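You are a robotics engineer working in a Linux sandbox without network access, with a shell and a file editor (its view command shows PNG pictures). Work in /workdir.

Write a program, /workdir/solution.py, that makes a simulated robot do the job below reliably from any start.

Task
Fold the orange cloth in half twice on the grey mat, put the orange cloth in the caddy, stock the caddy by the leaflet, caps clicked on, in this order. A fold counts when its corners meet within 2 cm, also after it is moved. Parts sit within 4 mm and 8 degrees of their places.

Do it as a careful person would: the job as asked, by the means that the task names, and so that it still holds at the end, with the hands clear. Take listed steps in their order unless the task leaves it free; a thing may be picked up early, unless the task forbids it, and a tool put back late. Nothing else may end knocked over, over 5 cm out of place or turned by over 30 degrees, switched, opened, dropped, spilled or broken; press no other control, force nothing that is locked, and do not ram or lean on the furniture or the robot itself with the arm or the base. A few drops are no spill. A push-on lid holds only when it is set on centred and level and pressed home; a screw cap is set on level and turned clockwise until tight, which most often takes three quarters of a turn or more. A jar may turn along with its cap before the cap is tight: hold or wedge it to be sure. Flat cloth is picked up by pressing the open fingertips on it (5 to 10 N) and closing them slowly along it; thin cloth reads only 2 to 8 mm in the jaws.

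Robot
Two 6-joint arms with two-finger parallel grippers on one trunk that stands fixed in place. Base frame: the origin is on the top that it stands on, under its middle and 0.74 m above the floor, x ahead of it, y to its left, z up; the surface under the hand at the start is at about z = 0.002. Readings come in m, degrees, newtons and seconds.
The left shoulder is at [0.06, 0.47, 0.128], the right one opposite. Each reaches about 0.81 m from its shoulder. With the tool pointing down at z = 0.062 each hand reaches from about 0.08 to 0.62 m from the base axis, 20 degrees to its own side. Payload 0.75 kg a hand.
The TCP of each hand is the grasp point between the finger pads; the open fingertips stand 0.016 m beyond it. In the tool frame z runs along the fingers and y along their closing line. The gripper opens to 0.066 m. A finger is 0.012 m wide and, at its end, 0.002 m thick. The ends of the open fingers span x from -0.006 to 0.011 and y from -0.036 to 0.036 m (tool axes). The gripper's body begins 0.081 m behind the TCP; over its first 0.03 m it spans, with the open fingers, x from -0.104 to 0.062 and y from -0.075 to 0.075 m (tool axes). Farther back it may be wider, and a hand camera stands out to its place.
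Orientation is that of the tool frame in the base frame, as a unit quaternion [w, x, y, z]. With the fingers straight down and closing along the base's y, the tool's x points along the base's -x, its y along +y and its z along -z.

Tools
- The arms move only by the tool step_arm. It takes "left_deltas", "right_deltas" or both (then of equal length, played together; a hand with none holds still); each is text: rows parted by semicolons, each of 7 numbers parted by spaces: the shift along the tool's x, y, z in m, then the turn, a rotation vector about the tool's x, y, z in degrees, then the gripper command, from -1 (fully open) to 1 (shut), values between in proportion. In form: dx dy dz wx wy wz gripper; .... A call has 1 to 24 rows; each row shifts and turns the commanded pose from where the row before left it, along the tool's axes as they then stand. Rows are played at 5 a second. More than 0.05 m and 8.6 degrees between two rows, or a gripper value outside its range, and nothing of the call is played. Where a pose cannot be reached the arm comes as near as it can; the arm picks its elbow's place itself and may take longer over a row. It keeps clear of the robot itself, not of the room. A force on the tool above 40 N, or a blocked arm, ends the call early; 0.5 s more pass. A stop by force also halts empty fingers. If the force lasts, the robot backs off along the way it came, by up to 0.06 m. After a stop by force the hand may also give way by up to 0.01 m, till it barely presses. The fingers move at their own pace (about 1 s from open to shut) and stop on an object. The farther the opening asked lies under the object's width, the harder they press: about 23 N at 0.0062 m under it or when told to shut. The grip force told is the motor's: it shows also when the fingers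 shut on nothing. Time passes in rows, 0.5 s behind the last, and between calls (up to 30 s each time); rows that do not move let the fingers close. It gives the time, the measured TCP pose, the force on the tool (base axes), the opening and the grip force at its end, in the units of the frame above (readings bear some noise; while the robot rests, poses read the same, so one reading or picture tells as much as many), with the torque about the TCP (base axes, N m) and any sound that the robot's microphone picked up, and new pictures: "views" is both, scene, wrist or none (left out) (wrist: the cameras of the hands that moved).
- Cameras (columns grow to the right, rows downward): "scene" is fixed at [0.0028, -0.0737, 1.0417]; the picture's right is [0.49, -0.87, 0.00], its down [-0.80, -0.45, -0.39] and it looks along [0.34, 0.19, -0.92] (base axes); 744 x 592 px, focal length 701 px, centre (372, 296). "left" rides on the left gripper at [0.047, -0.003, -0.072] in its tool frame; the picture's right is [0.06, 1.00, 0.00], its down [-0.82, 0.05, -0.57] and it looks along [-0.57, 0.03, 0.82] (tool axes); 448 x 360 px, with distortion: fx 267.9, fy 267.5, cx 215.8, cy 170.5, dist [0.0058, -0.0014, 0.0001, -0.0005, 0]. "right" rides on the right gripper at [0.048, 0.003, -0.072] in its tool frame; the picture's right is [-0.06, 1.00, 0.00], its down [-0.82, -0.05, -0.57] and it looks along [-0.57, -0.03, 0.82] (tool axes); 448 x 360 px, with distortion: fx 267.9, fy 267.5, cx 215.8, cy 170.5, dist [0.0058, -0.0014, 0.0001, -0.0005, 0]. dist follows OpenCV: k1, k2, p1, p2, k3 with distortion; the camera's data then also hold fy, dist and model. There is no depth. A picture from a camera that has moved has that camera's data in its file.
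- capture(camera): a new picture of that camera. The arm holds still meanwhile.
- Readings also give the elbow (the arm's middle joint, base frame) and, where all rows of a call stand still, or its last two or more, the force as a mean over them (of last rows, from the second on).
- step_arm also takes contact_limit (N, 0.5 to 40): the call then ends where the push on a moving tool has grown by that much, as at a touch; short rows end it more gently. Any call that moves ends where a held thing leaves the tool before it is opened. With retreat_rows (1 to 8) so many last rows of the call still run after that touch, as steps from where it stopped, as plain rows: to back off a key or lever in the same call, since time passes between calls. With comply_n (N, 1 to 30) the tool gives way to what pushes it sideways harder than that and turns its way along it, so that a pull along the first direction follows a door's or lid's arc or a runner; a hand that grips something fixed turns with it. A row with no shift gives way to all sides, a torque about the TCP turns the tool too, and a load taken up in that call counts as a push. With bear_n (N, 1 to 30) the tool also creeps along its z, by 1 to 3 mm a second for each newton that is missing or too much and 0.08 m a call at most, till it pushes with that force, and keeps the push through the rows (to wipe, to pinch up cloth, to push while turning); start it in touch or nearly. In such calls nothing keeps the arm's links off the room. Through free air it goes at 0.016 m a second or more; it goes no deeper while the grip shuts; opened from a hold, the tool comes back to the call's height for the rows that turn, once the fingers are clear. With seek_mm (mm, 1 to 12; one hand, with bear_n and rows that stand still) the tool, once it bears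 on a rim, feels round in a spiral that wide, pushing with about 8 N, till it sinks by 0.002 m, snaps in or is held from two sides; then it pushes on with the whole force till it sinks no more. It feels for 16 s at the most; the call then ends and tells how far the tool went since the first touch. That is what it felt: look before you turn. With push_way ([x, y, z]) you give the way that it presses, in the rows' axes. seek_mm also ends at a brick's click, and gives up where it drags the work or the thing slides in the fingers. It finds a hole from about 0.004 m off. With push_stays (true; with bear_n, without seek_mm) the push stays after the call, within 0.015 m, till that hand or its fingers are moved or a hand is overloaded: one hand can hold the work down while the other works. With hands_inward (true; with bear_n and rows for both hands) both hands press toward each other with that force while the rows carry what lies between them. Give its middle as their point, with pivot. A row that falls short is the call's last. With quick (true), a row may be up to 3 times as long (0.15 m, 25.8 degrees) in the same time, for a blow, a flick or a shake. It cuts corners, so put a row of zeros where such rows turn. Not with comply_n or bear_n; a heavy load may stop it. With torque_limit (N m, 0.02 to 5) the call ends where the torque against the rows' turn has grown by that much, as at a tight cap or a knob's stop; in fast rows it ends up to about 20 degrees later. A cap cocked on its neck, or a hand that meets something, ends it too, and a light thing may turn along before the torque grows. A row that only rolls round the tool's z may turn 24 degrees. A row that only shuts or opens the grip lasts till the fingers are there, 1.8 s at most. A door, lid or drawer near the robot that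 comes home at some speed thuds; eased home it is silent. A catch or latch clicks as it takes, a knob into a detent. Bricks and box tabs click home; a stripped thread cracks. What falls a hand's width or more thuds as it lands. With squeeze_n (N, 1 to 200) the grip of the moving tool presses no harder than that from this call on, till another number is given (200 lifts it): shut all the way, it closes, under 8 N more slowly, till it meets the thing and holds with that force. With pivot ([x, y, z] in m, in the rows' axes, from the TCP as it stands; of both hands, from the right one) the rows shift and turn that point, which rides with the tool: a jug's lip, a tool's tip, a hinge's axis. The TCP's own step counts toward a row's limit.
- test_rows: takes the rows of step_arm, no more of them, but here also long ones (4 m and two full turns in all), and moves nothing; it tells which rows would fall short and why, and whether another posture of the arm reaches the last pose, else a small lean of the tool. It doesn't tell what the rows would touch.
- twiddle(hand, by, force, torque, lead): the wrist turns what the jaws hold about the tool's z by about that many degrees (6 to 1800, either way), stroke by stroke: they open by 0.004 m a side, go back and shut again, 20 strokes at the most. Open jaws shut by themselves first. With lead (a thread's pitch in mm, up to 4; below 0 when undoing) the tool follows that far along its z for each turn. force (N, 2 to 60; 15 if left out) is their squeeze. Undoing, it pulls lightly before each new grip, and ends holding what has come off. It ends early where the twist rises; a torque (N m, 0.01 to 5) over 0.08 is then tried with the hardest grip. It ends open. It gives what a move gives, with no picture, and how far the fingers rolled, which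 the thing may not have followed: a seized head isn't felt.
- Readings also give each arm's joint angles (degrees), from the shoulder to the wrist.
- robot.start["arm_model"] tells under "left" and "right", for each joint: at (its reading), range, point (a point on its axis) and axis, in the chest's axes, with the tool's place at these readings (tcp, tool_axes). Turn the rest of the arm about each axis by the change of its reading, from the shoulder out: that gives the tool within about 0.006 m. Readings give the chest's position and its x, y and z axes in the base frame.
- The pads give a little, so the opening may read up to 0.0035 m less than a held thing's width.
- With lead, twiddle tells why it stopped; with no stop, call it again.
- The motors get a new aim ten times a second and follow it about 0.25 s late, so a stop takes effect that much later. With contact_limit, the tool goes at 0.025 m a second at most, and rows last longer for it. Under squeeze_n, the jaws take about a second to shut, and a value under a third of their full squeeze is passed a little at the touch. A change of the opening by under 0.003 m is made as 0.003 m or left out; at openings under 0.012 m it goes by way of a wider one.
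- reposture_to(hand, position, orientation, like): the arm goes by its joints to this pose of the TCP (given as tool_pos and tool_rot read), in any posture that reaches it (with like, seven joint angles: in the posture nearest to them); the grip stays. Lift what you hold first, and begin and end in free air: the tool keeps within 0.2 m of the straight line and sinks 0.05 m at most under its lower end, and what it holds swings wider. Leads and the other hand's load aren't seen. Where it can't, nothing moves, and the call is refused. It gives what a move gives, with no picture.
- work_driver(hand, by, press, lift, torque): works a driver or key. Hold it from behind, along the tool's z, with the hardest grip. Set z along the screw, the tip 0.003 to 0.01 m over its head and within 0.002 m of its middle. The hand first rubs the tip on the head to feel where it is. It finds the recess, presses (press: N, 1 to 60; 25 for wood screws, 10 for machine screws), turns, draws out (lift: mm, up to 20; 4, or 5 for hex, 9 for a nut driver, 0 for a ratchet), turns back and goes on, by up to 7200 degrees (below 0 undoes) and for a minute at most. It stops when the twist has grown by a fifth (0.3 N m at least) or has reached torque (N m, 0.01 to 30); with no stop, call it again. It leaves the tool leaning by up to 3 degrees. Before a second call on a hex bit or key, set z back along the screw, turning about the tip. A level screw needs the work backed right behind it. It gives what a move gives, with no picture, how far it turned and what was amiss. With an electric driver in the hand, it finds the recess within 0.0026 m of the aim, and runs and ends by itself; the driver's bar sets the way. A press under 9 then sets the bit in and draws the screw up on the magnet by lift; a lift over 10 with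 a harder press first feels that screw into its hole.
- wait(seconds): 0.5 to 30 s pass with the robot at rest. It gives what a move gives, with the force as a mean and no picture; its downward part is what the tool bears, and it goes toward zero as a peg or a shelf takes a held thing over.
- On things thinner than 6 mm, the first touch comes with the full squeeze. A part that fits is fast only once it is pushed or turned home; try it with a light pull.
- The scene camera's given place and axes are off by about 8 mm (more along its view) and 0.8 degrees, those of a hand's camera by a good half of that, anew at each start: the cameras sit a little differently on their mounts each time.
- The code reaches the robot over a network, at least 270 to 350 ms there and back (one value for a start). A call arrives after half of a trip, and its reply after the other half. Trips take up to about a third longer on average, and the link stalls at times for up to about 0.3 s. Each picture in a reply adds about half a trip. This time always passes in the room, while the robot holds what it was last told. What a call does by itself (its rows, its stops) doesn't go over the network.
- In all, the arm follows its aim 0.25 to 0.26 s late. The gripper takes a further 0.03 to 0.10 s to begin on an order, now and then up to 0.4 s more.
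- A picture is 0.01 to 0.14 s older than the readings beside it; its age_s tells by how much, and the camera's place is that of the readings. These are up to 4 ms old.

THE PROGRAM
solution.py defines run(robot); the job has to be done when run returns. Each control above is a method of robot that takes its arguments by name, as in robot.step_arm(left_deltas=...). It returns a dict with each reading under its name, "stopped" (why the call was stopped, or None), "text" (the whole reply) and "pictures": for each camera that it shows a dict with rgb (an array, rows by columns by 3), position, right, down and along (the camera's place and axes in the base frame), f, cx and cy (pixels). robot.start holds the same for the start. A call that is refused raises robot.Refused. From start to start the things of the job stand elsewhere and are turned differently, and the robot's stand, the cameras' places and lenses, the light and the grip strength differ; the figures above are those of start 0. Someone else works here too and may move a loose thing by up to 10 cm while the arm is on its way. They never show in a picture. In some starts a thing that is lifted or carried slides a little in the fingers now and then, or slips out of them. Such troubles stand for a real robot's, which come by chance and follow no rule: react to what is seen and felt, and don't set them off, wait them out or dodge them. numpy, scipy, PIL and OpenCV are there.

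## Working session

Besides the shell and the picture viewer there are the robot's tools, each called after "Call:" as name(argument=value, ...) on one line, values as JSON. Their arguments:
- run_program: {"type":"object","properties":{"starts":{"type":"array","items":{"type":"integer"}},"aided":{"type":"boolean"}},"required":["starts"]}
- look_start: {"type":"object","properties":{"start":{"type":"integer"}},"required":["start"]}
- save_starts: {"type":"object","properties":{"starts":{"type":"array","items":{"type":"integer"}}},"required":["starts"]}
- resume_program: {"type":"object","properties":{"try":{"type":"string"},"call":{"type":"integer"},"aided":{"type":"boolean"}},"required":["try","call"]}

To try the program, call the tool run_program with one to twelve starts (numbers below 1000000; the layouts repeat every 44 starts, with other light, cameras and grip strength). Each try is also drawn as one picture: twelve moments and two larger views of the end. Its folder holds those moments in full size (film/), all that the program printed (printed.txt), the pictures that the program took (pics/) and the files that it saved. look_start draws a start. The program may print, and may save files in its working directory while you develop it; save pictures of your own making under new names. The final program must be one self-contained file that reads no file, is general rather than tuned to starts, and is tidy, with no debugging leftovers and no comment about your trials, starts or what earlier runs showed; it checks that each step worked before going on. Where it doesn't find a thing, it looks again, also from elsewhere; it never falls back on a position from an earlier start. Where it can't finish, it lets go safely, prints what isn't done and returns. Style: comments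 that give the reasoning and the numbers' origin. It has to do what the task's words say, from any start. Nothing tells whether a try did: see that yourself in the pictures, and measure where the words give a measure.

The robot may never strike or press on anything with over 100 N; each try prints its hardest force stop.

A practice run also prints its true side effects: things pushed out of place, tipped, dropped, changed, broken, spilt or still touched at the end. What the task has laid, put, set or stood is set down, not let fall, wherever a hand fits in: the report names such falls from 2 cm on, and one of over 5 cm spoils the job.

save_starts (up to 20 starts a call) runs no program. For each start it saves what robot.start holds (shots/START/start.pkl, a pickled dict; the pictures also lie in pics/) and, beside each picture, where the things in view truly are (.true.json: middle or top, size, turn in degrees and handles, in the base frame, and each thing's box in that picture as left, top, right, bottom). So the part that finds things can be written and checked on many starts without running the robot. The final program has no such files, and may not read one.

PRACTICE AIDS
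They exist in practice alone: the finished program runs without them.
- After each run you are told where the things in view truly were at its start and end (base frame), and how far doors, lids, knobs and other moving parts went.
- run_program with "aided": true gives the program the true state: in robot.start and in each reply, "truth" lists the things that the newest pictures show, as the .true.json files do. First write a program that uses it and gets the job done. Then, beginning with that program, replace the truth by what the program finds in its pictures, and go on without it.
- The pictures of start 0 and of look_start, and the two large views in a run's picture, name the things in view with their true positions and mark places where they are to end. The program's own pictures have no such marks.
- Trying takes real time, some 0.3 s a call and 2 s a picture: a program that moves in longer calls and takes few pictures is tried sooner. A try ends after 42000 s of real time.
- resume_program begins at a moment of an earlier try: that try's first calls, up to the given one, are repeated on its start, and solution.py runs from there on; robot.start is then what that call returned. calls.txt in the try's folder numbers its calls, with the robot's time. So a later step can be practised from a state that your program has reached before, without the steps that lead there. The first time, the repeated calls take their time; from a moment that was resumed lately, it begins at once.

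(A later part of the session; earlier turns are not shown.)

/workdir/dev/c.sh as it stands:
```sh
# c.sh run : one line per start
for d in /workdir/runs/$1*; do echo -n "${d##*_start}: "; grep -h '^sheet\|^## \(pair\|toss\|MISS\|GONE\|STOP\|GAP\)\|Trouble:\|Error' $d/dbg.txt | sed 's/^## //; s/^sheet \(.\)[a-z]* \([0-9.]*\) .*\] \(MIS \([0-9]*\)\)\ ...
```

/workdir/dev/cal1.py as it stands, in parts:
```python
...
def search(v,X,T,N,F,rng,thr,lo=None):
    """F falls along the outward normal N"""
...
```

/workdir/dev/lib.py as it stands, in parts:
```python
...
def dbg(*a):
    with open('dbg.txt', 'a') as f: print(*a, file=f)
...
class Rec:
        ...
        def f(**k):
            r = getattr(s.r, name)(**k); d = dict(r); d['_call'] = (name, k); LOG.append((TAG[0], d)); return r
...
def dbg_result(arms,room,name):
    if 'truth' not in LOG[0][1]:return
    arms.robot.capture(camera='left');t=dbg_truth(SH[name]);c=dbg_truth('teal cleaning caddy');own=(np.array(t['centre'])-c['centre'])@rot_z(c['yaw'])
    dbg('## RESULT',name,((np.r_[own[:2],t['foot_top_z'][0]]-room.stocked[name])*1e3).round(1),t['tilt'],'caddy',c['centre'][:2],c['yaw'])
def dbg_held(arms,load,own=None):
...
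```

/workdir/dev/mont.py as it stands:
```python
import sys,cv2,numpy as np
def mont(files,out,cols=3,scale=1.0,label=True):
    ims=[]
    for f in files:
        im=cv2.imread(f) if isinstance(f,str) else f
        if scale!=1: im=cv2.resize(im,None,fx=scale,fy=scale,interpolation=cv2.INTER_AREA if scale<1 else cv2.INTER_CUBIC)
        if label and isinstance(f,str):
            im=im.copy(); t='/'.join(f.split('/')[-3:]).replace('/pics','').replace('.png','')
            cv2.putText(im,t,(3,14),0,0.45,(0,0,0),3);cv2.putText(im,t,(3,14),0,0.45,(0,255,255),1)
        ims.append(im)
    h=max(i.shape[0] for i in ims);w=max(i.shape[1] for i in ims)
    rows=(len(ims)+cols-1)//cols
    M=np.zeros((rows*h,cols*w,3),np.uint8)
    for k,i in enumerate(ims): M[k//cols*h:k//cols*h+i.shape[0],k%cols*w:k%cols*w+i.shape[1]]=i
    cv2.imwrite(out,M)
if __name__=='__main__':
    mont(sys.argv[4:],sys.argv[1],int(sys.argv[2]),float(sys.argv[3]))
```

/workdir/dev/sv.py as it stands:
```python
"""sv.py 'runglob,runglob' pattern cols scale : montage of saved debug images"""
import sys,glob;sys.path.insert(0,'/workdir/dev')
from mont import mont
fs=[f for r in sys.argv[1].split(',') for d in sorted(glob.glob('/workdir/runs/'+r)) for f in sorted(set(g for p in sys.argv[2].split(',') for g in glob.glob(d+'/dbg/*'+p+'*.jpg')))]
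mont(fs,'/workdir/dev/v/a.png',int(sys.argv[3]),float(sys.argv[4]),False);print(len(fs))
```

Call:
run_program(starts=[0,1,2,3,5,6,8,10,11,14,16,17], aided=true)

```text
start 0: the program ran to its end; ended at 663 s after 227 calls; force stops 0; side effects: none; picture: runs/121_start0/film.png
truly, at the start (base frame, m): orange cloth middle [0.381, -0.173, 0.019], its own corners [[0.276, -0.209, 0.003], [0.348, -0.218, 0.003], [0.462, -0.253, 0.005], [0.412, -0.032, 0.004]], 42% lying open; grey mat top [0.375, -0.195, 0.002], turned -90.0 degrees; caddy top [0.446, 0.15, 0.004], turned -90.0 degrees; white spray bottle middle [0.246, 0.084, 0.048], turned -31.0 degrees; red air blower middle [0.496, 0.309, 0.059], turned -15.0 degrees; yellow swab tube middle [0.184, 0.092, 0.039], turned -4.0 degrees; green putty pot middle [0.306, 0.296, 0.022], turned 154.0 degrees; blue bottle cap middle [0.372, 0.416, 0.015], turned -125.0 degrees; black tube cap middle [0.277, 0.429, 0.009], turned 158.0 degrees; green pot lid middle [0.203, 0.375, 0.008], turned 68.0 degrees; teal cleaning caddy middle [0.415, 0.15, 0.017], turned -90.0 degrees; leaflet middle [0.644, 0.235, 0.133], turned -90.0 degrees
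truly, at the end (base frame, m): orange cloth middle [0.289, -0.142, 0.005], its own corners [[0.164, -0.279, 0.001], [0.425, -0.279, 0.003], [0.423, 0.0, 0.003], [0.173, -0.006, 0.001]], 92% lying open; grey mat top [0.375, -0.195, 0.002], turned -90.0 degrees; caddy top [0.446, 0.15, 0.004], turned -90.0 degrees; white spray bottle middle [0.246, 0.084, 0.048], turned -31.0 degrees; red air blower middle [0.496, 0.309, 0.059], turned -15.0 degrees; yellow swab tube middle [0.184, 0.092, 0.039], turned -4.0 degrees; green putty pot middle [0.306, 0.296, 0.022], turned 154.0 degrees; blue bottle cap middle [0.372, 0.416, 0.015], turned -125.0 degrees; black tube cap middle [0.277, 0.429, 0.009], turned 158.0 degrees; green pot lid middle [0.203, 0.375, 0.008], turned 68.0 degrees; red data lead middle [0.233, -0.503, 0.002]; yellow data lead middle [0.33, -0.503, 0.002]; yellow data plug middle [0.306, -0.595, 0.004], turned 90.0 degrees; blue data lead middle [0.427, -0.503, 0.002]; yellow data plug middle [0.354, -0.595, 0.004], turned 90.0 degrees; blue data plug middle [0.403, -0.595, 0.004], turned 90.0 degrees
Not done: cloth, bottle, blue cap, blower, tube, black cap, pot, lid (the cloth could not be spread).

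start 1: the program ran to its end; ended at 725 s after 297 calls; force stops 0; side effects: none; picture: runs/121_start1/film.png
truly, at the start (base frame, m): orange cloth middle [0.406, -0.093, 0.021], its own corners [[0.305, -0.051, 0.013], [0.358, -0.102, 0.003], [0.484, -0.205, 0.005], [0.478, 0.008, 0.005]], 36% lying open; caddy top [0.422, 0.25, 0.005], turned 178.0 degrees; white spray bottle middle [0.216, 0.284, 0.048], turned -82.0 degrees; red air blower middle [0.239, 0.215, 0.059], turned -22.0 degrees; yellow swab tube middle [0.275, 0.441, 0.039], turned 132.0 degrees; green putty pot middle [0.213, 0.407, 0.022], turned -35.0 degrees; blue bottle cap middle [0.427, 0.448, 0.015], turned 16.0 degrees; black tube cap middle [0.36, 0.459, 0.009], turned 120.0 degrees; green pot lid middle [0.258, 0.507, 0.008], turned -57.0 degrees; blue data plug middle [0.403, -0.445, 0.004], turned 90.0 degrees; yellow data plug middle [0.354, -0.445, 0.004], turned 90.0 degrees; blue data plug middle [0.451, -0.445, 0.004], turned 90.0 degrees; yellow data plug middle [0.306, -0.445, 0.004], turned 90.0 degrees; blue data lead middle [0.427, -0.353, 0.002]; yellow data lead middle [0.33, -0.353, 0.002]; disk test rig middle [0.325, -0.66, 0.056], turned -90.0 degrees
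truly, at the end (base frame, m): orange cloth middle [0.427, 0.261, 0.009], its own corners [[0.374, 0.182, 0.01], [0.368, 0.19, 0.01], [0.378, 0.19, 0.016], [0.376, 0.18, 0.007]], 26% lying open; grey mat top [0.375, -0.045, 0.002], turned -90.0 degrees; caddy top [0.421, 0.25, 0.005], turned 178.0 degrees; white spray bottle middle [0.495, 0.374, 0.052], turned -75.0 degrees; red air blower middle [0.444, 0.376, 0.063], turned 18.0 degrees; yellow swab tube middle [0.396, 0.377, 0.043], turned 134.0 degrees; green putty pot middle [0.354, 0.377, 0.026], turned -19.0 degrees; blue bottle cap middle [0.495, 0.374, 0.091], turned 92.0 degrees; black tube cap middle [0.396, 0.378, 0.081], turned 47.0 degrees; green pot lid middle [0.354, 0.377, 0.048], turned -71.0 degrees; yellow data plug middle [0.306, -0.445, 0.004], turned 90.0 degrees; red data plug middle [0.257, -0.445, 0.004], turned 90.0 degrees; yellow data plug middle [0.354, -0.445, 0.004], turned 90.0 degrees; yellow data lead middle [0.33, -0.353, 0.002]; red data lead middle [0.233, -0.353, 0.002]; blue data plug middle [0.403, -0.445, 0.004], turned 90.0 degrees

start 2: the program ran to its end; ended at 1002 s after 389 calls; force stops 0; side effects: none; picture: runs/121_start2/film.png
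truly, at the start (base frame, m): orange cloth middle [0.379, -0.15, 0.021], its own corners [[0.29, -0.101, 0.022], [0.33, -0.17, 0.003], [0.401, -0.257, 0.003], [0.48, -0.06, 0.021]], 28% lying open; grey mat top [0.375, -0.145, 0.002], turned -90.0 degrees; caddy top [0.424, 0.152, 0.005], turned -180.0 degrees; white spray bottle middle [0.282, 0.415, 0.048], turned -4.0 degrees; red air blower middle [0.268, 0.318, 0.059], turned -8.0 degrees; yellow swab tube middle [0.219, 0.145, 0.039], turned -26.0 degrees; green putty pot middle [0.115, 0.179, 0.022], turned -58.0 degrees; blue bottle cap middle [0.449, 0.357, 0.015], turned -175.0 degrees; black tube cap middle [0.487, 0.46, 0.009], turned 41.0 degrees; green pot lid middle [0.197, 0.28, 0.008], turned 8.0 degrees; teal cleaning caddy middle [0.424, 0.183, 0.018], turned -180.0 degrees; leaflet middle [0.643, 0.285, 0.133], turned -90.0 degrees
truly, at the end (base frame, m): orange cloth middle [0.434, 0.157, 0.009], its own corners [[0.39, 0.071, 0.013], [0.391, 0.071, 0.007], [0.4, 0.08, 0.025], [0.388, 0.082, 0.023]], 26% lying open; grey mat top [0.375, -0.145, 0.002], turned -90.0 degrees; caddy top [0.424, 0.152, 0.005], turned -180.0 degrees; white spray bottle middle [0.494, 0.279, 0.052], turned -35.0 degrees; red air blower middle [0.441, 0.279, 0.063], turned 11.0 degrees; yellow swab tube middle [0.394, 0.279, 0.043], turned 40.0 degrees; green putty pot middle [0.352, 0.277, 0.026], turned 21.0 degrees; blue bottle cap middle [0.494, 0.279, 0.091], turned 85.0 degrees; black tube cap middle [0.394, 0.279, 0.081], turned 82.0 degrees; green pot lid middle [0.352, 0.277, 0.048], turned 59.0 degrees; yellow data lead middle [0.33, -0.453, 0.002]; red data lead middle [0.233, -0.453, 0.002]; yellow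 data plug middle [0.306, -0.545, 0.004], turned 90.0 degrees; yellow data plug middle [0.354, -0.545, 0.004], turned 90.0 degrees; blue data lead middle [0.427, -0.453, 0.002]; blue data plug middle [0.403, -0.545, 0.004], turned 90.0 degrees

start 3: the program ran to its end; ended at 756 s after 332 calls; force stops 0; side effects: none; picture: runs/121_start3/film.png
truly, at the start (base frame, m): orange cloth middle [0.403, -0.126, 0.019], its own corners [[0.294, -0.099, 0.003], [0.356, -0.157, 0.003], [0.468, -0.224, 0.005], [0.468, -0.012, 0.004]], 37% lying open; grey mat top [0.375, -0.145, 0.002], turned -90.0 degrees; caddy top [0.446, 0.2, 0.004], turned -90.0 degrees; white spray bottle middle [0.4, 0.433, 0.048], turned 146.0 degrees; red air blower middle [0.142, 0.165, 0.059], turned -32.0 degrees; yellow swab tube middle [0.227, 0.153, 0.039], turned -153.0 degrees; green putty pot middle [0.025, 0.302, 0.022], turned -145.0 degrees; blue bottle cap middle [0.314, 0.337, 0.015], turned 52.0 degrees; black tube cap middle [0.206, 0.402, 0.009], turned -45.0 degrees; green pot lid middle [0.246, 0.295, 0.008], turned -62.0 degrees; teal cleaning caddy middle [0.415, 0.2, 0.017], turned -90.0 degrees; leaflet middle [0.644, 0.285, 0.133], turned -90.0 degrees
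truly, at the end (base frame, m): orange cloth middle [0.453, 0.203, 0.009], its own corners [[0.41, 0.12, 0.008], [0.403, 0.126, 0.014], [0.408, 0.125, 0.013], [0.413, 0.12, 0.006]], 26% lying open; grey mat top [0.375, -0.145, 0.002], turned -90.0 degrees; caddy top [0.446, 0.2, 0.004], turned -90.0 degrees; white spray bottle middle [0.323, 0.269, 0.052], turned 117.0 degrees; red air blower middle [0.32, 0.22, 0.063], turned -29.0 degrees; yellow swab tube middle [0.322, 0.171, 0.043], turned 0.0 degrees; green putty pot middle [0.323, 0.128, 0.026], turned -107.0 degrees; blue bottle cap middle [0.323, 0.269, 0.091], turned -50.0 degrees; black tube cap middle [0.322, 0.171, 0.081], turned -99.0 degrees; green pot lid middle [0.323, 0.128, 0.048], turned 27.0 degrees; red data lead middle [0.233, -0.453, 0.002]; yellow data lead middle [0.33, -0.453, 0.002]; red data plug middle [0.257, -0.545, 0.004], turned 90.0 degrees; yellow data plug middle [0.306, -0.545, 0.004], turned 90.0 degrees; yellow data plug middle [0.354, -0.545, 0.004], turned 90.0 degrees; blue data lead middle [0.427, -0.453, 0.002]

start 5: the program ran to its end; ended at 741 s after 314 calls; force stops 0; side effects: none; picture: runs/121_start5/film.png
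truly, at the start (base frame, m): orange cloth middle [0.409, -0.186, 0.019], its own corners [[0.304, -0.223, 0.003], [0.385, -0.245, 0.003], [0.477, -0.261, 0.003], [0.405, -0.045, 0.004]], 36% lying open; grey mat top [0.375, -0.195, 0.002], turned -90.0 degrees; caddy top [0.446, 0.15, 0.004], turned -90.0 degrees; white spray bottle middle [0.244, 0.242, 0.048], turned 36.0 degrees; red air blower middle [0.126, 0.255, 0.059], turned 9.0 degrees; yellow swab tube middle [0.368, 0.372, 0.039], turned 106.0 degrees; green putty pot middle [0.124, -0.021, 0.022], turned -134.0 degrees; blue bottle cap middle [0.388, 0.309, 0.015], turned 91.0 degrees; black tube cap middle [0.239, 0.339, 0.009], turned 135.0 degrees; green pot lid middle [0.335, 0.313, 0.008], turned 176.0 degrees; teal cleaning caddy middle [0.415, 0.15, 0.017], turned -90.0 degrees; leaflet middle [0.644, 0.235, 0.133], turned -90.0 degrees
truly, at the end (base frame, m): orange cloth middle [0.444, 0.168, 0.009], its own corners [[0.374, 0.1, 0.008], [0.392, 0.096, 0.012], [0.383, 0.098, 0.005], [0.386, 0.097, 0.007]], 26% lying open; grey mat top [0.375, -0.195, 0.002], turned -90.0 degrees; white spray bottle middle [0.322, 0.218, 0.052], turned 44.0 degrees; red air blower middle [0.32, 0.167, 0.063], turned 32.0 degrees; yellow swab tube middle [0.322, 0.122, 0.043], turned -153.0 degrees; green putty pot middle [0.321, 0.079, 0.026], turned 153.0 degrees; blue bottle cap middle [0.322, 0.218, 0.091], turned 88.0 degrees; black tube cap middle [0.322, 0.122, 0.081], turned 85.0 degrees; green pot lid middle [0.321, 0.079, 0.048], turned 160.0 degrees; red data lead middle [0.233, -0.503, 0.002]; yellow data lead middle [0.33, -0.503, 0.002]; red data plug middle [0.257, -0.595, 0.004], turned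 90.0 degrees; yellow data plug middle [0.306, -0.595, 0.004], turned 90.0 degrees; blue data lead middle [0.427, -0.503, 0.002]; red data plug middle [0.209, -0.595, 0.004], turned 90.0 degrees; yellow data plug middle [0.354, -0.595, 0.004], turned 90.0 degrees

start 6: the program ran to its end; ended at 1274 s after 493 calls; force stops 0; side effects: none; picture: runs/121_start6/film.png
truly, at the start (base frame, m): orange cloth middle [0.42, -0.181, 0.022], its own corners [[0.317, -0.161, 0.005], [0.371, -0.217, 0.003], [0.516, -0.263, 0.003], [0.473, -0.078, 0.012]], 29% lying open; grey mat top [0.375, -0.145, 0.002], turned -90.0 degrees; caddy top [0.446, 0.2, 0.004], turned -90.0 degrees; white spray bottle middle [0.336, 0.458, 0.048], turned -20.0 degrees; red air blower middle [0.099, 0.003, 0.059], turned 16.0 degrees; yellow swab tube middle [0.244, 0.17, 0.039], turned -6.0 degrees; green putty pot middle [0.26, 0.397, 0.022], turned -80.0 degrees; blue bottle cap middle [0.395, 0.348, 0.015], turned -147.0 degrees; black tube cap middle [0.32, 0.375, 0.009], turned 156.0 degrees; green pot lid middle [0.157, 0.254, 0.008], turned 107.0 degrees; teal cleaning caddy middle [0.415, 0.2, 0.017], turned -90.0 degrees; leaflet middle [0.644, 0.285, 0.133], turned -90.0 degrees
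truly, at the end (base frame, m): orange cloth middle [0.456, 0.205, 0.009], its own corners [[0.425, 0.126, 0.019], [0.414, 0.12, 0.008], [0.414, 0.123, 0.01], [0.41, 0.13, 0.023]], 26% lying open; grey mat top [0.375, -0.145, 0.002], turned -90.0 degrees; caddy top [0.446, 0.201, 0.004], turned -90.0 degrees; white spray bottle middle [0.319, 0.271, 0.052], turned -61.0 degrees; red air blower middle [0.32, 0.22, 0.063], turned -72.0 degrees; yellow swab tube middle [0.322, 0.171, 0.043], turned -180.0 degrees; green putty pot middle [0.322, 0.129, 0.026], turned -128.0 degrees; blue bottle cap middle [0.319, 0.271, 0.091], turned -111.0 degrees; black tube cap middle [0.322, 0.171, 0.081], turned 117.0 degrees; green pot lid middle [0.322, 0.129, 0.048], turned 89.0 degrees; yellow data lead middle [0.33, -0.453, 0.002]; red data lead middle [0.233, -0.453, 0.002]; yellow data plug middle [0.306, -0.545, 0.004], turned 90.0 degrees; red data plug middle [0.257, -0.545, 0.004], turned 90.0 degrees; yellow data plug middle [0.354, -0.545, 0.004], turned 90.0 degrees; red data plug middle [0.209, -0.545, 0.004], turned 90.0 degrees

start 8: the program ran to its end; ended at 683 s after 287 calls; force stops 0; side effects: none; picture: runs/121_start8/film.png
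truly, at the start (base frame, m): orange cloth middle [0.424, -0.127, 0.02], its own corners [[0.327, -0.078, 0.004], [0.379, -0.151, 0.003], [0.483, -0.235, 0.007], [0.49, -0.015, 0.004]], 37% lying open; grey mat top [0.375, -0.095, 0.002], turned -90.0 degrees; caddy top [0.446, 0.25, 0.004], turned -90.0 degrees; white spray bottle middle [0.117, 0.15, 0.048], turned 85.0 degrees; red air blower middle [0.337, 0.418, 0.059], turned -103.0 degrees; yellow swab tube middle [0.229, 0.344, 0.039], turned -78.0 degrees; green putty pot middle [0.199, 0.255, 0.022], turned 10.0 degrees; blue bottle cap middle [0.462, 0.497, 0.015], turned -143.0 degrees; black tube cap middle [0.47, 0.409, 0.009], turned 55.0 degrees; green pot lid middle [0.038, 0.28, 0.008], turned 52.0 degrees; teal cleaning caddy middle [0.415, 0.25, 0.017], turned -90.0 degrees; leaflet middle [0.644, 0.335, 0.133], turned -90.0 degrees
truly, at the end (base frame, m): orange cloth middle [0.457, 0.253, 0.008], its own corners [[0.417, 0.166, 0.011], [0.403, 0.177, 0.014], [0.416, 0.179, 0.016], [0.421, 0.165, 0.009]], 27% lying open; grey mat top [0.375, -0.095, 0.002], turned -90.0 degrees; caddy top [0.445, 0.251, 0.004], turned -90.0 degrees; white spray bottle middle [0.32, 0.322, 0.052], turned 139.0 degrees; red air blower middle [0.32, 0.271, 0.063], turned -171.0 degrees; yellow swab tube middle [0.32, 0.223, 0.043], turned 14.0 degrees; green putty pot middle [0.319, 0.181, 0.026], turned 8.0 degrees; blue bottle cap middle [0.32, 0.322, 0.091], turned -168.0 degrees; black tube cap middle [0.32, 0.223, 0.081], turned 27.0 degrees; green pot lid middle [0.319, 0.181, 0.048], turned 70.0 degrees; red data plug middle [0.257, -0.495, 0.004], turned 90.0 degrees; yellow data plug middle [0.306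, -0.495, 0.004], turned 90.0 degrees; red data lead middle [0.233, -0.403, 0.002]; yellow data lead middle [0.33, -0.403, 0.002]; yellow data plug middle [0.354, -0.495, 0.004], turned 90.0 degrees; teal cleaning caddy middle [0.414, 0.251, 0.017], turned -90.0 degrees

start 10: the program ran to its end; ended at 1587 s after 546 calls; force stops 0; side effects: none; picture: runs/121_start10/film.png
truly, at the start (base frame, m): orange cloth middle [0.404, -0.106, 0.019], its own corners [[0.293, -0.09, 0.003], [0.357, -0.139, 0.003], [0.496, -0.185, 0.005], [0.439, 0.023, 0.004]], 40% lying open; grey mat top [0.375, -0.145, 0.002], turned -90.0 degrees; caddy top [0.446, 0.2, 0.004], turned -90.0 degrees; white spray bottle middle [0.247, 0.122, 0.048], turned -156.0 degrees; red air blower middle [0.387, 0.364, 0.059], turned 163.0 degrees; yellow swab tube middle [0.295, 0.338, 0.039], turned 134.0 degrees; green putty pot middle [0.183, 0.157, 0.022], turned 73.0 degrees; blue bottle cap middle [0.509, 0.375, 0.015], turned 149.0 degrees; black tube cap middle [0.501, 0.456, 0.009], turned 145.0 degrees; green pot lid middle [0.12, 0.289, 0.008], turned -73.0 degrees; teal cleaning caddy middle [0.415, 0.2, 0.017], turned -90.0 degrees; leaflet middle [0.644, 0.285, 0.133], turned -90.0 degrees
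truly, at the end (base frame, m): orange cloth middle [0.317, -0.147, 0.004], its own corners [[0.167, -0.022, 0.001], [0.441, -0.006, 0.003], [0.469, -0.27, 0.004], [0.199, -0.297, 0.004]], 98% lying open; grey mat top [0.375, -0.145, 0.002], turned -90.0 degrees; caddy top [0.446, 0.2, 0.004], turned -90.0 degrees; white spray bottle middle [0.247, 0.122, 0.048], turned -156.0 degrees; red air blower middle [0.387, 0.364, 0.059], turned 163.0 degrees; yellow swab tube middle [0.295, 0.338, 0.039], turned 134.0 degrees; green putty pot middle [0.183, 0.157, 0.022], turned 73.0 degrees; blue bottle cap middle [0.509, 0.375, 0.015], turned 149.0 degrees; black tube cap middle [0.501, 0.456, 0.009], turned 145.0 degrees; green pot lid middle [0.12, 0.289, 0.008], turned -73.0 degrees; red data lead middle [0.233, -0.453, 0.002]; yellow data lead middle [0.33, -0.453, 0.002]; red data plug middle [0.257, -0.545, 0.004], turned 90.0 degrees; yellow data plug middle [0.306, -0.545, 0.004], turned 90.0 degrees; yellow data plug middle [0.354, -0.545, 0.004], turned 90.0 degrees; blue data lead middle [0.427, -0.453, 0.002]
Not done: cloth, bottle, blue cap, blower, tube, black cap, pot, lid (the cloth could not be spread).

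start 11: the program ran to its end; ended at 1088 s after 414 calls; force stops 0; side effects: caddy swabs on the floor; caddy paste on the floor; caddy swabs cap on the floor; caddy paste cap on the floor; picture: runs/121_start11/film.png
truly, at the start (base frame, m): orange cloth middle [0.409, -0.131, 0.02], its own corners [[0.308, -0.095, 0.003], [0.364, -0.154, 0.003], [0.497, -0.215, 0.004], [0.466, -0.018, 0.004]], 35% lying open; grey mat top [0.375, -0.145, 0.002], turned -90.0 degrees; caddy top [0.446, 0.2, 0.004], turned -90.0 degrees; white spray bottle middle [0.214, 0.332, 0.048], turned -147.0 degrees; red air blower middle [0.145, 0.156, 0.059], turned -89.0 degrees; yellow swab tube middle [0.223, 0.4, 0.039], turned -37.0 degrees; green putty pot middle [0.228, 0.173, 0.022], turned 97.0 degrees; blue bottle cap middle [0.42, 0.369, 0.015], turned -100.0 degrees; black tube cap middle [0.226, 0.266, 0.009], turned -104.0 degrees; green pot lid middle [0.218, 0.099, 0.008], turned 111.0 degrees; teal cleaning caddy middle [0.415, 0.2, 0.017], turned -90.0 degrees; leaflet middle [0.644, 0.285, 0.133], turned -90.0 degrees
truly, at the end (base frame, m): orange cloth middle [0.455, 0.208, 0.008], its own corners [[0.404, 0.139, 0.019], [0.424, 0.136, 0.007], [0.415, 0.125, 0.012], [0.407, 0.13, 0.012]], 26% lying open; grey mat top [0.375, -0.145, 0.002], turned -90.0 degrees; caddy top [0.446, 0.2, 0.004], turned -90.0 degrees; white spray bottle middle [0.32, 0.271, 0.052], turned -131.0 degrees; red air blower middle [0.321, 0.22, 0.063], turned -67.0 degrees; blue bottle cap middle [0.32, 0.271, 0.091], turned -121.0 degrees; yellow data lead middle [0.33, -0.453, 0.002]; red data lead middle [0.233, -0.453, 0.002]; yellow data plug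 middle [0.306, -0.545, 0.004], turned 90.0 degrees; red data plug middle [0.257, -0.545, 0.004], turned 90.0 degrees; yellow data plug middle [0.354, -0.545, 0.004], turned 90.0 degrees; blue data lead middle [0.427, -0.453, 0.002]; blue data plug middle [0.403, -0.545, 0.004], turned 90.0 degrees; teal cleaning caddy middle [0.415, 0.2, 0.017], turned -90.0 degrees; blue data plug middle [0.451, -0.545, 0.004], turned 90.0 degrees; leaflet middle [0.644, 0.285, 0.133], turned -90.0 degrees
Not done: pot, lid (the pot is not in its place).

start 14: the program ran to its end; ended at 746 s after 295 calls; force stops 0; side effects: none; picture: runs/121_start14/film.png
truly, at the start (base frame, m): orange cloth middle [0.43, -0.206, 0.019], its own corners [[0.321, -0.177, 0.003], [0.379, -0.245, 0.003], [0.508, -0.305, 0.003], [0.496, -0.087, 0.004]], 39% lying open; grey mat top [0.375, -0.145, 0.002], turned -90.0 degrees; caddy top [0.391, 0.095, 0.006], turned 175.0 degrees; white spray bottle middle [0.225, 0.374, 0.048], turned 158.0 degrees; red air blower middle [0.207, 0.256, 0.059], turned -168.0 degrees; yellow swab tube middle [0.145, 0.233, 0.039], turned -52.0 degrees; green putty pot middle [0.122, 0.07, 0.022], turned -161.0 degrees; blue bottle cap middle [0.506, 0.376, 0.015], turned -136.0 degrees; black tube cap middle [0.437, 0.395, 0.009], turned -132.0 degrees; green pot lid middle [0.277, 0.302, 0.008], turned -104.0 degrees; teal cleaning caddy middle [0.394, 0.126, 0.018], turned 175.0 degrees; leaflet middle [0.644, 0.285, 0.133], turned -90.0 degrees
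truly, at the end (base frame, m): orange cloth middle [0.394, 0.104, 0.01], its own corners [[0.345, 0.022, 0.013], [0.33, 0.039, 0.017], [0.336, 0.038, 0.016], [0.347, 0.021, 0.008]], 27% lying open; caddy top [0.391, 0.095, 0.006], turned 175.0 degrees; white spray bottle middle [0.471, 0.215, 0.052], turned 135.0 degrees; red air blower middle [0.419, 0.22, 0.063], turned -167.0 degrees; yellow swab tube middle [0.373, 0.221, 0.043], turned 10.0 degrees; green putty pot middle [0.332, 0.225, 0.026], turned 117.0 degrees; blue bottle cap middle [0.471, 0.216, 0.091], turned -8.0 degrees; black tube cap middle [0.373, 0.222, 0.081], turned -129.0 degrees; green pot lid middle [0.332, 0.225, 0.048], turned -28.0 degrees; red data lead middle [0.233, -0.453, 0.002]; yellow data lead middle [0.33, -0.453, 0.002]; red data plug middle [0.257, -0.545, 0.004], turned 90.0 degrees; yellow data plug middle [0.306, -0.545, 0.004], turned 90.0 degrees; red data plug middle [0.209, -0.545, 0.004], turned 90.0 degrees; yellow data plug middle [0.354, -0.545, 0.004], turned 90.0 degrees; blue data lead middle [0.427, -0.453, 0.002]

start 16: the program ran to its end; ended at 900 s after 359 calls; force stops 0; side effects: none; picture: runs/121_start16/film.png
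truly, at the start (base frame, m): orange cloth middle [0.408, -0.164, 0.02], its own corners [[0.301, -0.169, 0.004], [0.377, -0.2, 0.003], [0.516, -0.221, 0.005], [0.405, -0.029, 0.004]], 39% lying open; grey mat top [0.375, -0.195, 0.002], turned -90.0 degrees; caddy top [0.446, 0.15, 0.004], turned -90.0 degrees; white spray bottle middle [0.178, 0.119, 0.048], turned -115.0 degrees; red air blower middle [0.194, 0.211, 0.059], turned 159.0 degrees; yellow swab tube middle [0.373, 0.363, 0.039], turned 39.0 degrees; green putty pot middle [0.124, -0.024, 0.022], turned -55.0 degrees; blue bottle cap middle [0.482, 0.393, 0.015], turned 54.0 degrees; black tube cap middle [0.297, 0.325, 0.009], turned -130.0 degrees; green pot lid middle [0.182, 0.293, 0.008], turned -73.0 degrees; teal cleaning caddy middle [0.415, 0.15, 0.017], turned -90.0 degrees; leaflet middle [0.644, 0.235, 0.133], turned -90.0 degrees
truly, at the end (base frame, m): orange cloth middle [0.444, 0.17, 0.009], its own corners [[0.381, 0.102, 0.013], [0.39, 0.099, 0.012], [0.387, 0.095, 0.005], [0.39, 0.094, 0.008]], 26% lying open; grey mat top [0.375, -0.195, 0.002], turned -90.0 degrees; caddy top [0.445, 0.15, 0.004], turned -90.0 degrees; white spray bottle middle [0.32, 0.222, 0.052], turned -87.0 degrees; red air blower middle [0.319, 0.169, 0.063], turned 174.0 degrees; yellow swab tube middle [0.321, 0.123, 0.043], turned -15.0 degrees; green putty pot middle [0.319, 0.08, 0.026], turned -128.0 degrees; blue bottle cap middle [0.32, 0.222, 0.091], turned 1.0 degrees; black tube cap middle [0.321, 0.123, 0.081], turned 170.0 degrees; green pot lid middle [0.319, 0.08, 0.048], turned -93.0 degrees; yellow data lead middle [0.33, -0.503, 0.002]; red data lead middle [0.233, -0.503, 0.002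]; yellow data plug middle [0.306, -0.595, 0.004], turned 90.0 degrees; blue data lead middle [0.427, -0.503, 0.002]; yellow data plug middle [0.354, -0.595, 0.004], turned 90.0 degrees; blue data plug middle [0.403, -0.595, 0.004], turned 90.0 degrees

start 17: the program ran to its end; ended at 681 s after 239 calls; force stops 0; side effects: none; picture: runs/121_start17/film.png
truly, at the start (base frame, m): orange cloth middle [0.431, -0.144, 0.02], its own corners [[0.323, -0.104, 0.007], [0.384, -0.169, 0.003], [0.5, -0.24, 0.006], [0.483, -0.03, 0.004]], 35% lying open; caddy top [0.446, 0.25, 0.004], turned -90.0 degrees; white spray bottle middle [0.24, 0.187, 0.048], turned -80.0 degrees; red air blower middle [0.48, 0.435, 0.059], turned -172.0 degrees; yellow swab tube middle [0.109, 0.022, 0.039], turned 126.0 degrees; green putty pot middle [0.255, 0.382, 0.022], turned 5.0 degrees; blue bottle cap middle [0.481, 0.493, 0.015], turned -103.0 degrees; black tube cap middle [0.355, 0.419, 0.009], turned -125.0 degrees; green pot lid middle [0.165, 0.356, 0.008], turned -104.0 degrees; blue data plug middle [0.403, -0.495, 0.004], turned 90.0 degrees; yellow data plug middle [0.354, -0.495, 0.004], turned 90.0 degrees; blue data plug middle [0.451, -0.495, 0.004], turned 90.0 degrees; blue data lead middle [0.427, -0.403, 0.002]; yellow data plug middle [0.306, -0.495, 0.004], turned 90.0 degrees; yellow data lead middle [0.33, -0.403, 0.002]; red data plug middle [0.257, -0.495, 0.004], turned 90.0 degrees
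truly, at the end (base frame, m): orange cloth middle [0.457, 0.252, 0.008], its own corners [[0.425, 0.173, 0.016], [0.421, 0.163, 0.01], [0.417, 0.165, 0.01], [0.413, 0.172, 0.01]], 27% lying open; grey mat top [0.375, -0.095, 0.002], turned -90.0 degrees; caddy top [0.446, 0.25, 0.004], turned -90.0 degrees; white spray bottle middle [0.24, 0.187, 0.048], turned -80.0 degrees; red air blower middle [0.48, 0.435, 0.059], turned -172.0 degrees; yellow swab tube middle [0.109, 0.022, 0.039], turned 126.0 degrees; green putty pot middle [0.255, 0.382, 0.022], turned 5.0 degrees; blue bottle cap middle [0.481, 0.493, 0.015], turned -103.0 degrees; black tube cap middle [0.355, 0.419, 0.009], turned -125.0 degrees; green pot lid middle [0.165, 0.356, 0.008], turned -104.0 degrees; red data plug middle [0.257, -0.495, 0.004], turned 90.0 degrees; yellow data plug middle [0.306, -0.495, 0.004], turned 90.0 degrees; red data lead middle [0.233, -0.403, 0.002]; yellow data lead middle [0.33, -0.403, 0.002]; red data plug middle [0.209, -0.495, 0.004], turned 90.0 degrees; yellow data plug middle [0.354, -0.495, 0.004], turned 90.0 degrees
Not done: cloth, bottle, blue cap, blower, tube, black cap, pot, lid (there is no way to draw the cloth into the caddy).
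```

```bash
cd /workdir; bash dev/c.sh 121; for d in runs/121*; do echo -n "${d##*_start}: "; grep -h '^## \(RESULT\|LOST\)' $d/dbg.txt | sed 's/## RESULT //; s/ caddy.*//; s/  */ /g' | tr '\n' ';' | cut -c1-260; cat $d/printed.txt | tr '\n' ' '; echo; done
```

```text
0: l.433 P145b 3-0 l.930 l.976 l1.005 l.991 l1.012 P114f 2-1 l.974 l.998 l1.002 l1.012 P117b 3-0 l.955 l.996 l1.009 l1.009 P131b 3-0 
1: l.374 P173f 3-2 l.904 l.985 l.996 l1.023 s.539(12) p.274(12) t.266(13) 
10: l.402 P171f 3-2 l.882 l.933 l.926 l.938 P115b 0-x l.895 l.935 l.946 l.937 P112b 0-x l.915 l.952 l.948 l.970 l1.006 s.527(12) p.284(32) toss right l.269 P179b 0-x l.276 P113b 0~-x l.369 P249b 0~-x l.269 P199b x-x l.313 P172f x-2 l.336 P176b 0-3 l.777 P203f x-2 l.926 l.989 l.983 l1.006 l.989 P204b 0-3~ l.904 l.971 
11: l.363 P195b 3-0 l.951 l.980 l1.016 l1.009 l1.021 P147b 2-3 l.996 s.539(12) p.269(15) t.259(23) 
14: l.404 P185f 3-2 l.960 l1.018 l1.013 s.531(9) p.274(15) t.264(26) 
16: l.406 P171b 3-0 l.978 l.982 l1.006 l.993 P107b 3-0 l.956 l.969 l1.002 s.531(11) p.275(14) t.255(13) 
17: l.357 P147b 3-0 l.975 l.982 l1.014 l1.004 l1.017 P142b 2-3 l.933 l.987 l1.016 GAP 8 s.529(10) p.266(11) t.265(13) 
2: l.291 P218b 0-2 l.423 P176f 1-x l.469 P177b 1~-0 l.947 l.996 l1.008 l1.013 l1.000 P200f 1-2 GAP 12 GAP -5 GAP 1 l.922 l1.022 s.536(3) p.272(16) t.257(22) 
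3: l.385 P183f 3-2 l.939 l1.020 s.533(9) p.270(11) t.258(14) 
5: l.374 P140b 3-0 l.976 l.999 l1.017 s.537(5) p.278(15) t.257(18) 
6: l.301 P205b 0-2 l.433 P199f 0-3 l.920 l1.009 s.536(10) p.283(20) toss right l.335 P153b 2-x STOP stopped in row 7 (right hand): the arm was blocked; the l.263 P231b x-x l.416 P103b x-3 l.630 P187f 1-0 l.933 l1.011 s.535(13) p.271(18) t.251(17) 
8: l.378 P153f 3-2 l.942 l1.015 s.528(8) p.274(15) t.273(21) 
0: Not done: cloth, bottle, blue cap, blower, tube, black cap, pot, lid (the cloth could not be spread). 
1: bottle [ 1.5 -1.5 0. ] 0;blue cap [ 1.5 -1.5 0. ] 0;blower [ 0.6 -1.7 0. ] 0;tube [ 0.6 -1. 0. ] 0;black cap [ 0.6 -2. -0. ] 0;pot [ 0.6 -0.6 0. ] 0;lid [0.6 0.4 0. ] 0;

10: Not done: cloth, bottle, blue cap, blower, tube, black cap, pot, lid (the cloth could not be spread). 
11: bottle [-0.8 -1. 0. ] 0;blue cap [-0.8 -1. 0. ] 0;blower [-0.7 1. 0. ] 0;tube [-0.7 -1. 0. ] 0;black cap [ -77.8 -312. -47. ] 73;## LOST pot pick None;## LOST pot pick None;## LOST pot pick None;## LOST pot pick None;## LOST pot pick None;
Not done: pot, lid (the pot is not in its place). 
14: bottle [ 2.4 -2.3 0. ] 1;blue cap [ 1.4 -2.4 0. ] 1;blower [ 2.5 -1.8 0. ] 1;tube [0.8 0.8 0. ] 1;black cap [-1.1 -0.3 -0. ] 1;## LOST pot pick None;pot [-0.4 0.8 0. ] 1;lid [-0.4 0.8 0. ] 1;

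16: bottle [ 0.3 -1. 0. ] 0;blue cap [-0.8 -1. 0. ] 0;blower [ 1.2 -1. 0. ] 0;tube [-0.8 -1. 0. ] 0;## LOST black cap pick None;black cap [-0.8 1. -0. ] 0;pot [ 0.3 -1. 0. ] 0;lid [ 0.3 -1. 0. ] 0;

17: Not done: cloth, bottle, blue cap, blower, tube, black cap, pot, lid (there is no way to draw the cloth into the caddy). 
2: bottle [ 1.2 -2. 0. ] 0;blue cap [-0.8 -2. 0. ] 0;blower [ 1.2 -2. 0. ] 0;tube [ 2.2 -2. 0. ] 0;black cap [ 1.2 -2. -0. ] 0;pot [1.3 1. 0. ] 0;lid [ 1.3 -0. 0. ] 0;

3: bottle [0.3 2. 0. ] 0;blue cap [1.3 2. 0. ] 0;blower [-0.7 -1. 0. ] 0;tube [-0.7 -1. 0. ] 0;black cap [ 0.2 1. -0. ] 0;pot [-0.7 0. 0. ] 0;lid [1.3 2. 0. ] 0;

5: bottle [2.3 1. 0. ] 0;blue cap [1.3 1. 0. ] 0;blower [ 1.2 -1. 0. ] 0;tube [1.2 1. 0. ] 0;black cap [-0.8 2. -0. ] 0;pot [-0.8 -1. 0. ] 0;lid [0.3 0. 0. ] 0;

6: bottle [ 0.3 -1. 0. ] 0;blue cap [-0.8 -1. 0. ] 0;blower [-0.7 -1. 0. ] 0;tube [0.2 1. 0. ] 0;black cap [ 0.2 1. -0. ] 0;pot [-0.7 1. 0. ] 0;lid [0.3 1. 0. ] 0;

8: bottle [-0.8 -1. 0. ] 0;blue cap [-0.8 0. 0. ] 0;blower [-0.8 0. 0. ] 0;tube [0.2 1. 0. ] 0;black cap [-0.8 0. -0. ] 0;pot [-0.7 -1. 0. ] 0;lid [-0.7 -1. 0. ] 0;
```

```bash
cd /workdir; cat > dev/s2.py <<'EOF'
"""fold-2 / stow statistics: corners relative to L1 as (u outward, v far, z)"""
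import glob,sys,re,numpy as np
np.set_printoptions(linewidth=200)
R={}
for d in [d for r in sys.argv[1:] for d in sorted(glob.glob('/workdir/runs/'+r+'*'))]:
    L=open(d+'/dbg.txt').read().split('\n');row={}
    for i,l in enumerate(L):
        if l.startswith('rel '):
            t=l.split()[1];row[t]=np.array(eval(l[l.index('['):]))
        if l.startswith('sheet packet') and 'patted' in row:
            s,p=row['start'],row['patted'];row['m']=re.search(r'MIS (\d+)',l)[1];f=lambda a:','.join('%d'%x for x in a)
            row['txt']='%-4s far3-4 %-9s 2-1 %-8s | down %-11s %-11s | L3 %-10s L4 %-10s L2 %-8s m%s'%(d.split('_start')[1],f(s[0]-s[1]),f(s[3]-s[2]),f(row['down'][0]),f(row['down'][1]),f(p[0]-p[2]),f(p[1]-p[2]),f(p[3]-p[2]),row['m'])
            for k,v in(('far',s[0]-s[1]),('L3',p[0]-p[2]),('L4',p[1]-p[2]),('L2',p[3]-p[2])):R.setdefault(k,[]).append(v)
            print(row['txt']);row={}
        if l.startswith('tray rel'):
            p=np.array(eval(l[l.index('['):]));f=lambda a:','.join('%d'%x for x in a)
            print('%62s L3 %-10s L4 %-10s L2 %-8s'%('tray',f(p[0]),f(p[1]),f(p[3])))
for k,v in R.items():print(k,np.median(v,0),(1.48*np.median(np.abs(v-np.median(v,0)),0)).round(1))
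EOF
python dev/s2.py 121; python dev/sv.py '121*' S_tray 5 .45
```

```text
1    far3-4 10,-6,4   2-1 0,-3,5   | down 11,126,20   2,133,21    | L3 -5,-4,3    L4 0,6,9      L2 0,-2,2   m12
10   far3-4 -5,-10,5  2-1 8,-3,0   | down -6,101,37   4,133,13    | L3 -18,-5,6   L4 14,1,8     L2 5,0,2    m32
11   far3-4 8,-5,3    2-1 6,-10,4  | down 12,121,25   8,124,23    | L3 5,-9,6     L4 -7,-9,8    L2 8,-9,4   m15
14   far3-4 6,-3,0    2-1 1,-4,9   | down -8,129,21   -11,138,10  | L3 -9,-5,11   L4 -6,5,8     L2 1,-1,5   m15
16   far3-4 10,5,-1   2-1 6,5,1    | down 16,135,21   2,133,18    | L3 8,0,5      L4 7,10,6     L2 5,5,3    m14
17   far3-4 9,-5,2    2-1 -5,-5,0  | down 7,125,24    -1,134,16   | L3 -3,1,2     L4 0,5,8      L2 -3,-3,0  m11
2    far3-4 3,-1,0    2-1 2,1,2    | down -7,132,21   -7,137,14   | L3 -1,2,13    L4 4,7,14     L2 2,0,1    m16
3    far3-4 8,-6,0    2-1 1,-2,2   | down 6,116,25    -4,134,21   | L3 -3,2,8     L4 1,8,7      L2 1,-2,2   m11
5    far3-4 5,3,2     2-1 4,2,1    | down 22,105,4    6,114,8     | L3 3,-6,4     L4 7,9,5      L2 3,4,2    m15
6    far3-4 8,6,2     2-1 1,4,0    | down 28,108,8    -1,131,16   | L3 -10,-12,-1 L4 -2,3,10    L2 3,3,1    m20
6    far3-4 11,-7,-2  2-1 -2,0,1   | down -2,128,17   -3,132,22   | L3 -3,4,12    L4 2,15,10    L2 -2,1,2   m18
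8    far3-4 7,-4,0    2-1 2,-6,4   | down 8,126,20    3,133,19    | L3 -4,-12,8   L4 1,-5,10    L2 0,-4,2   m15
far [ 8.  -4.5  1. ] [3.  3.  1.5]
L3 [-3.  -4.5  6. ] [5.9 7.4 3.7]
L4 [1.  5.5 8. ] [4.4 4.4 2.2]
L2 [ 1.5 -0.5  2. ] [2.2 3.  0.7]
10
```

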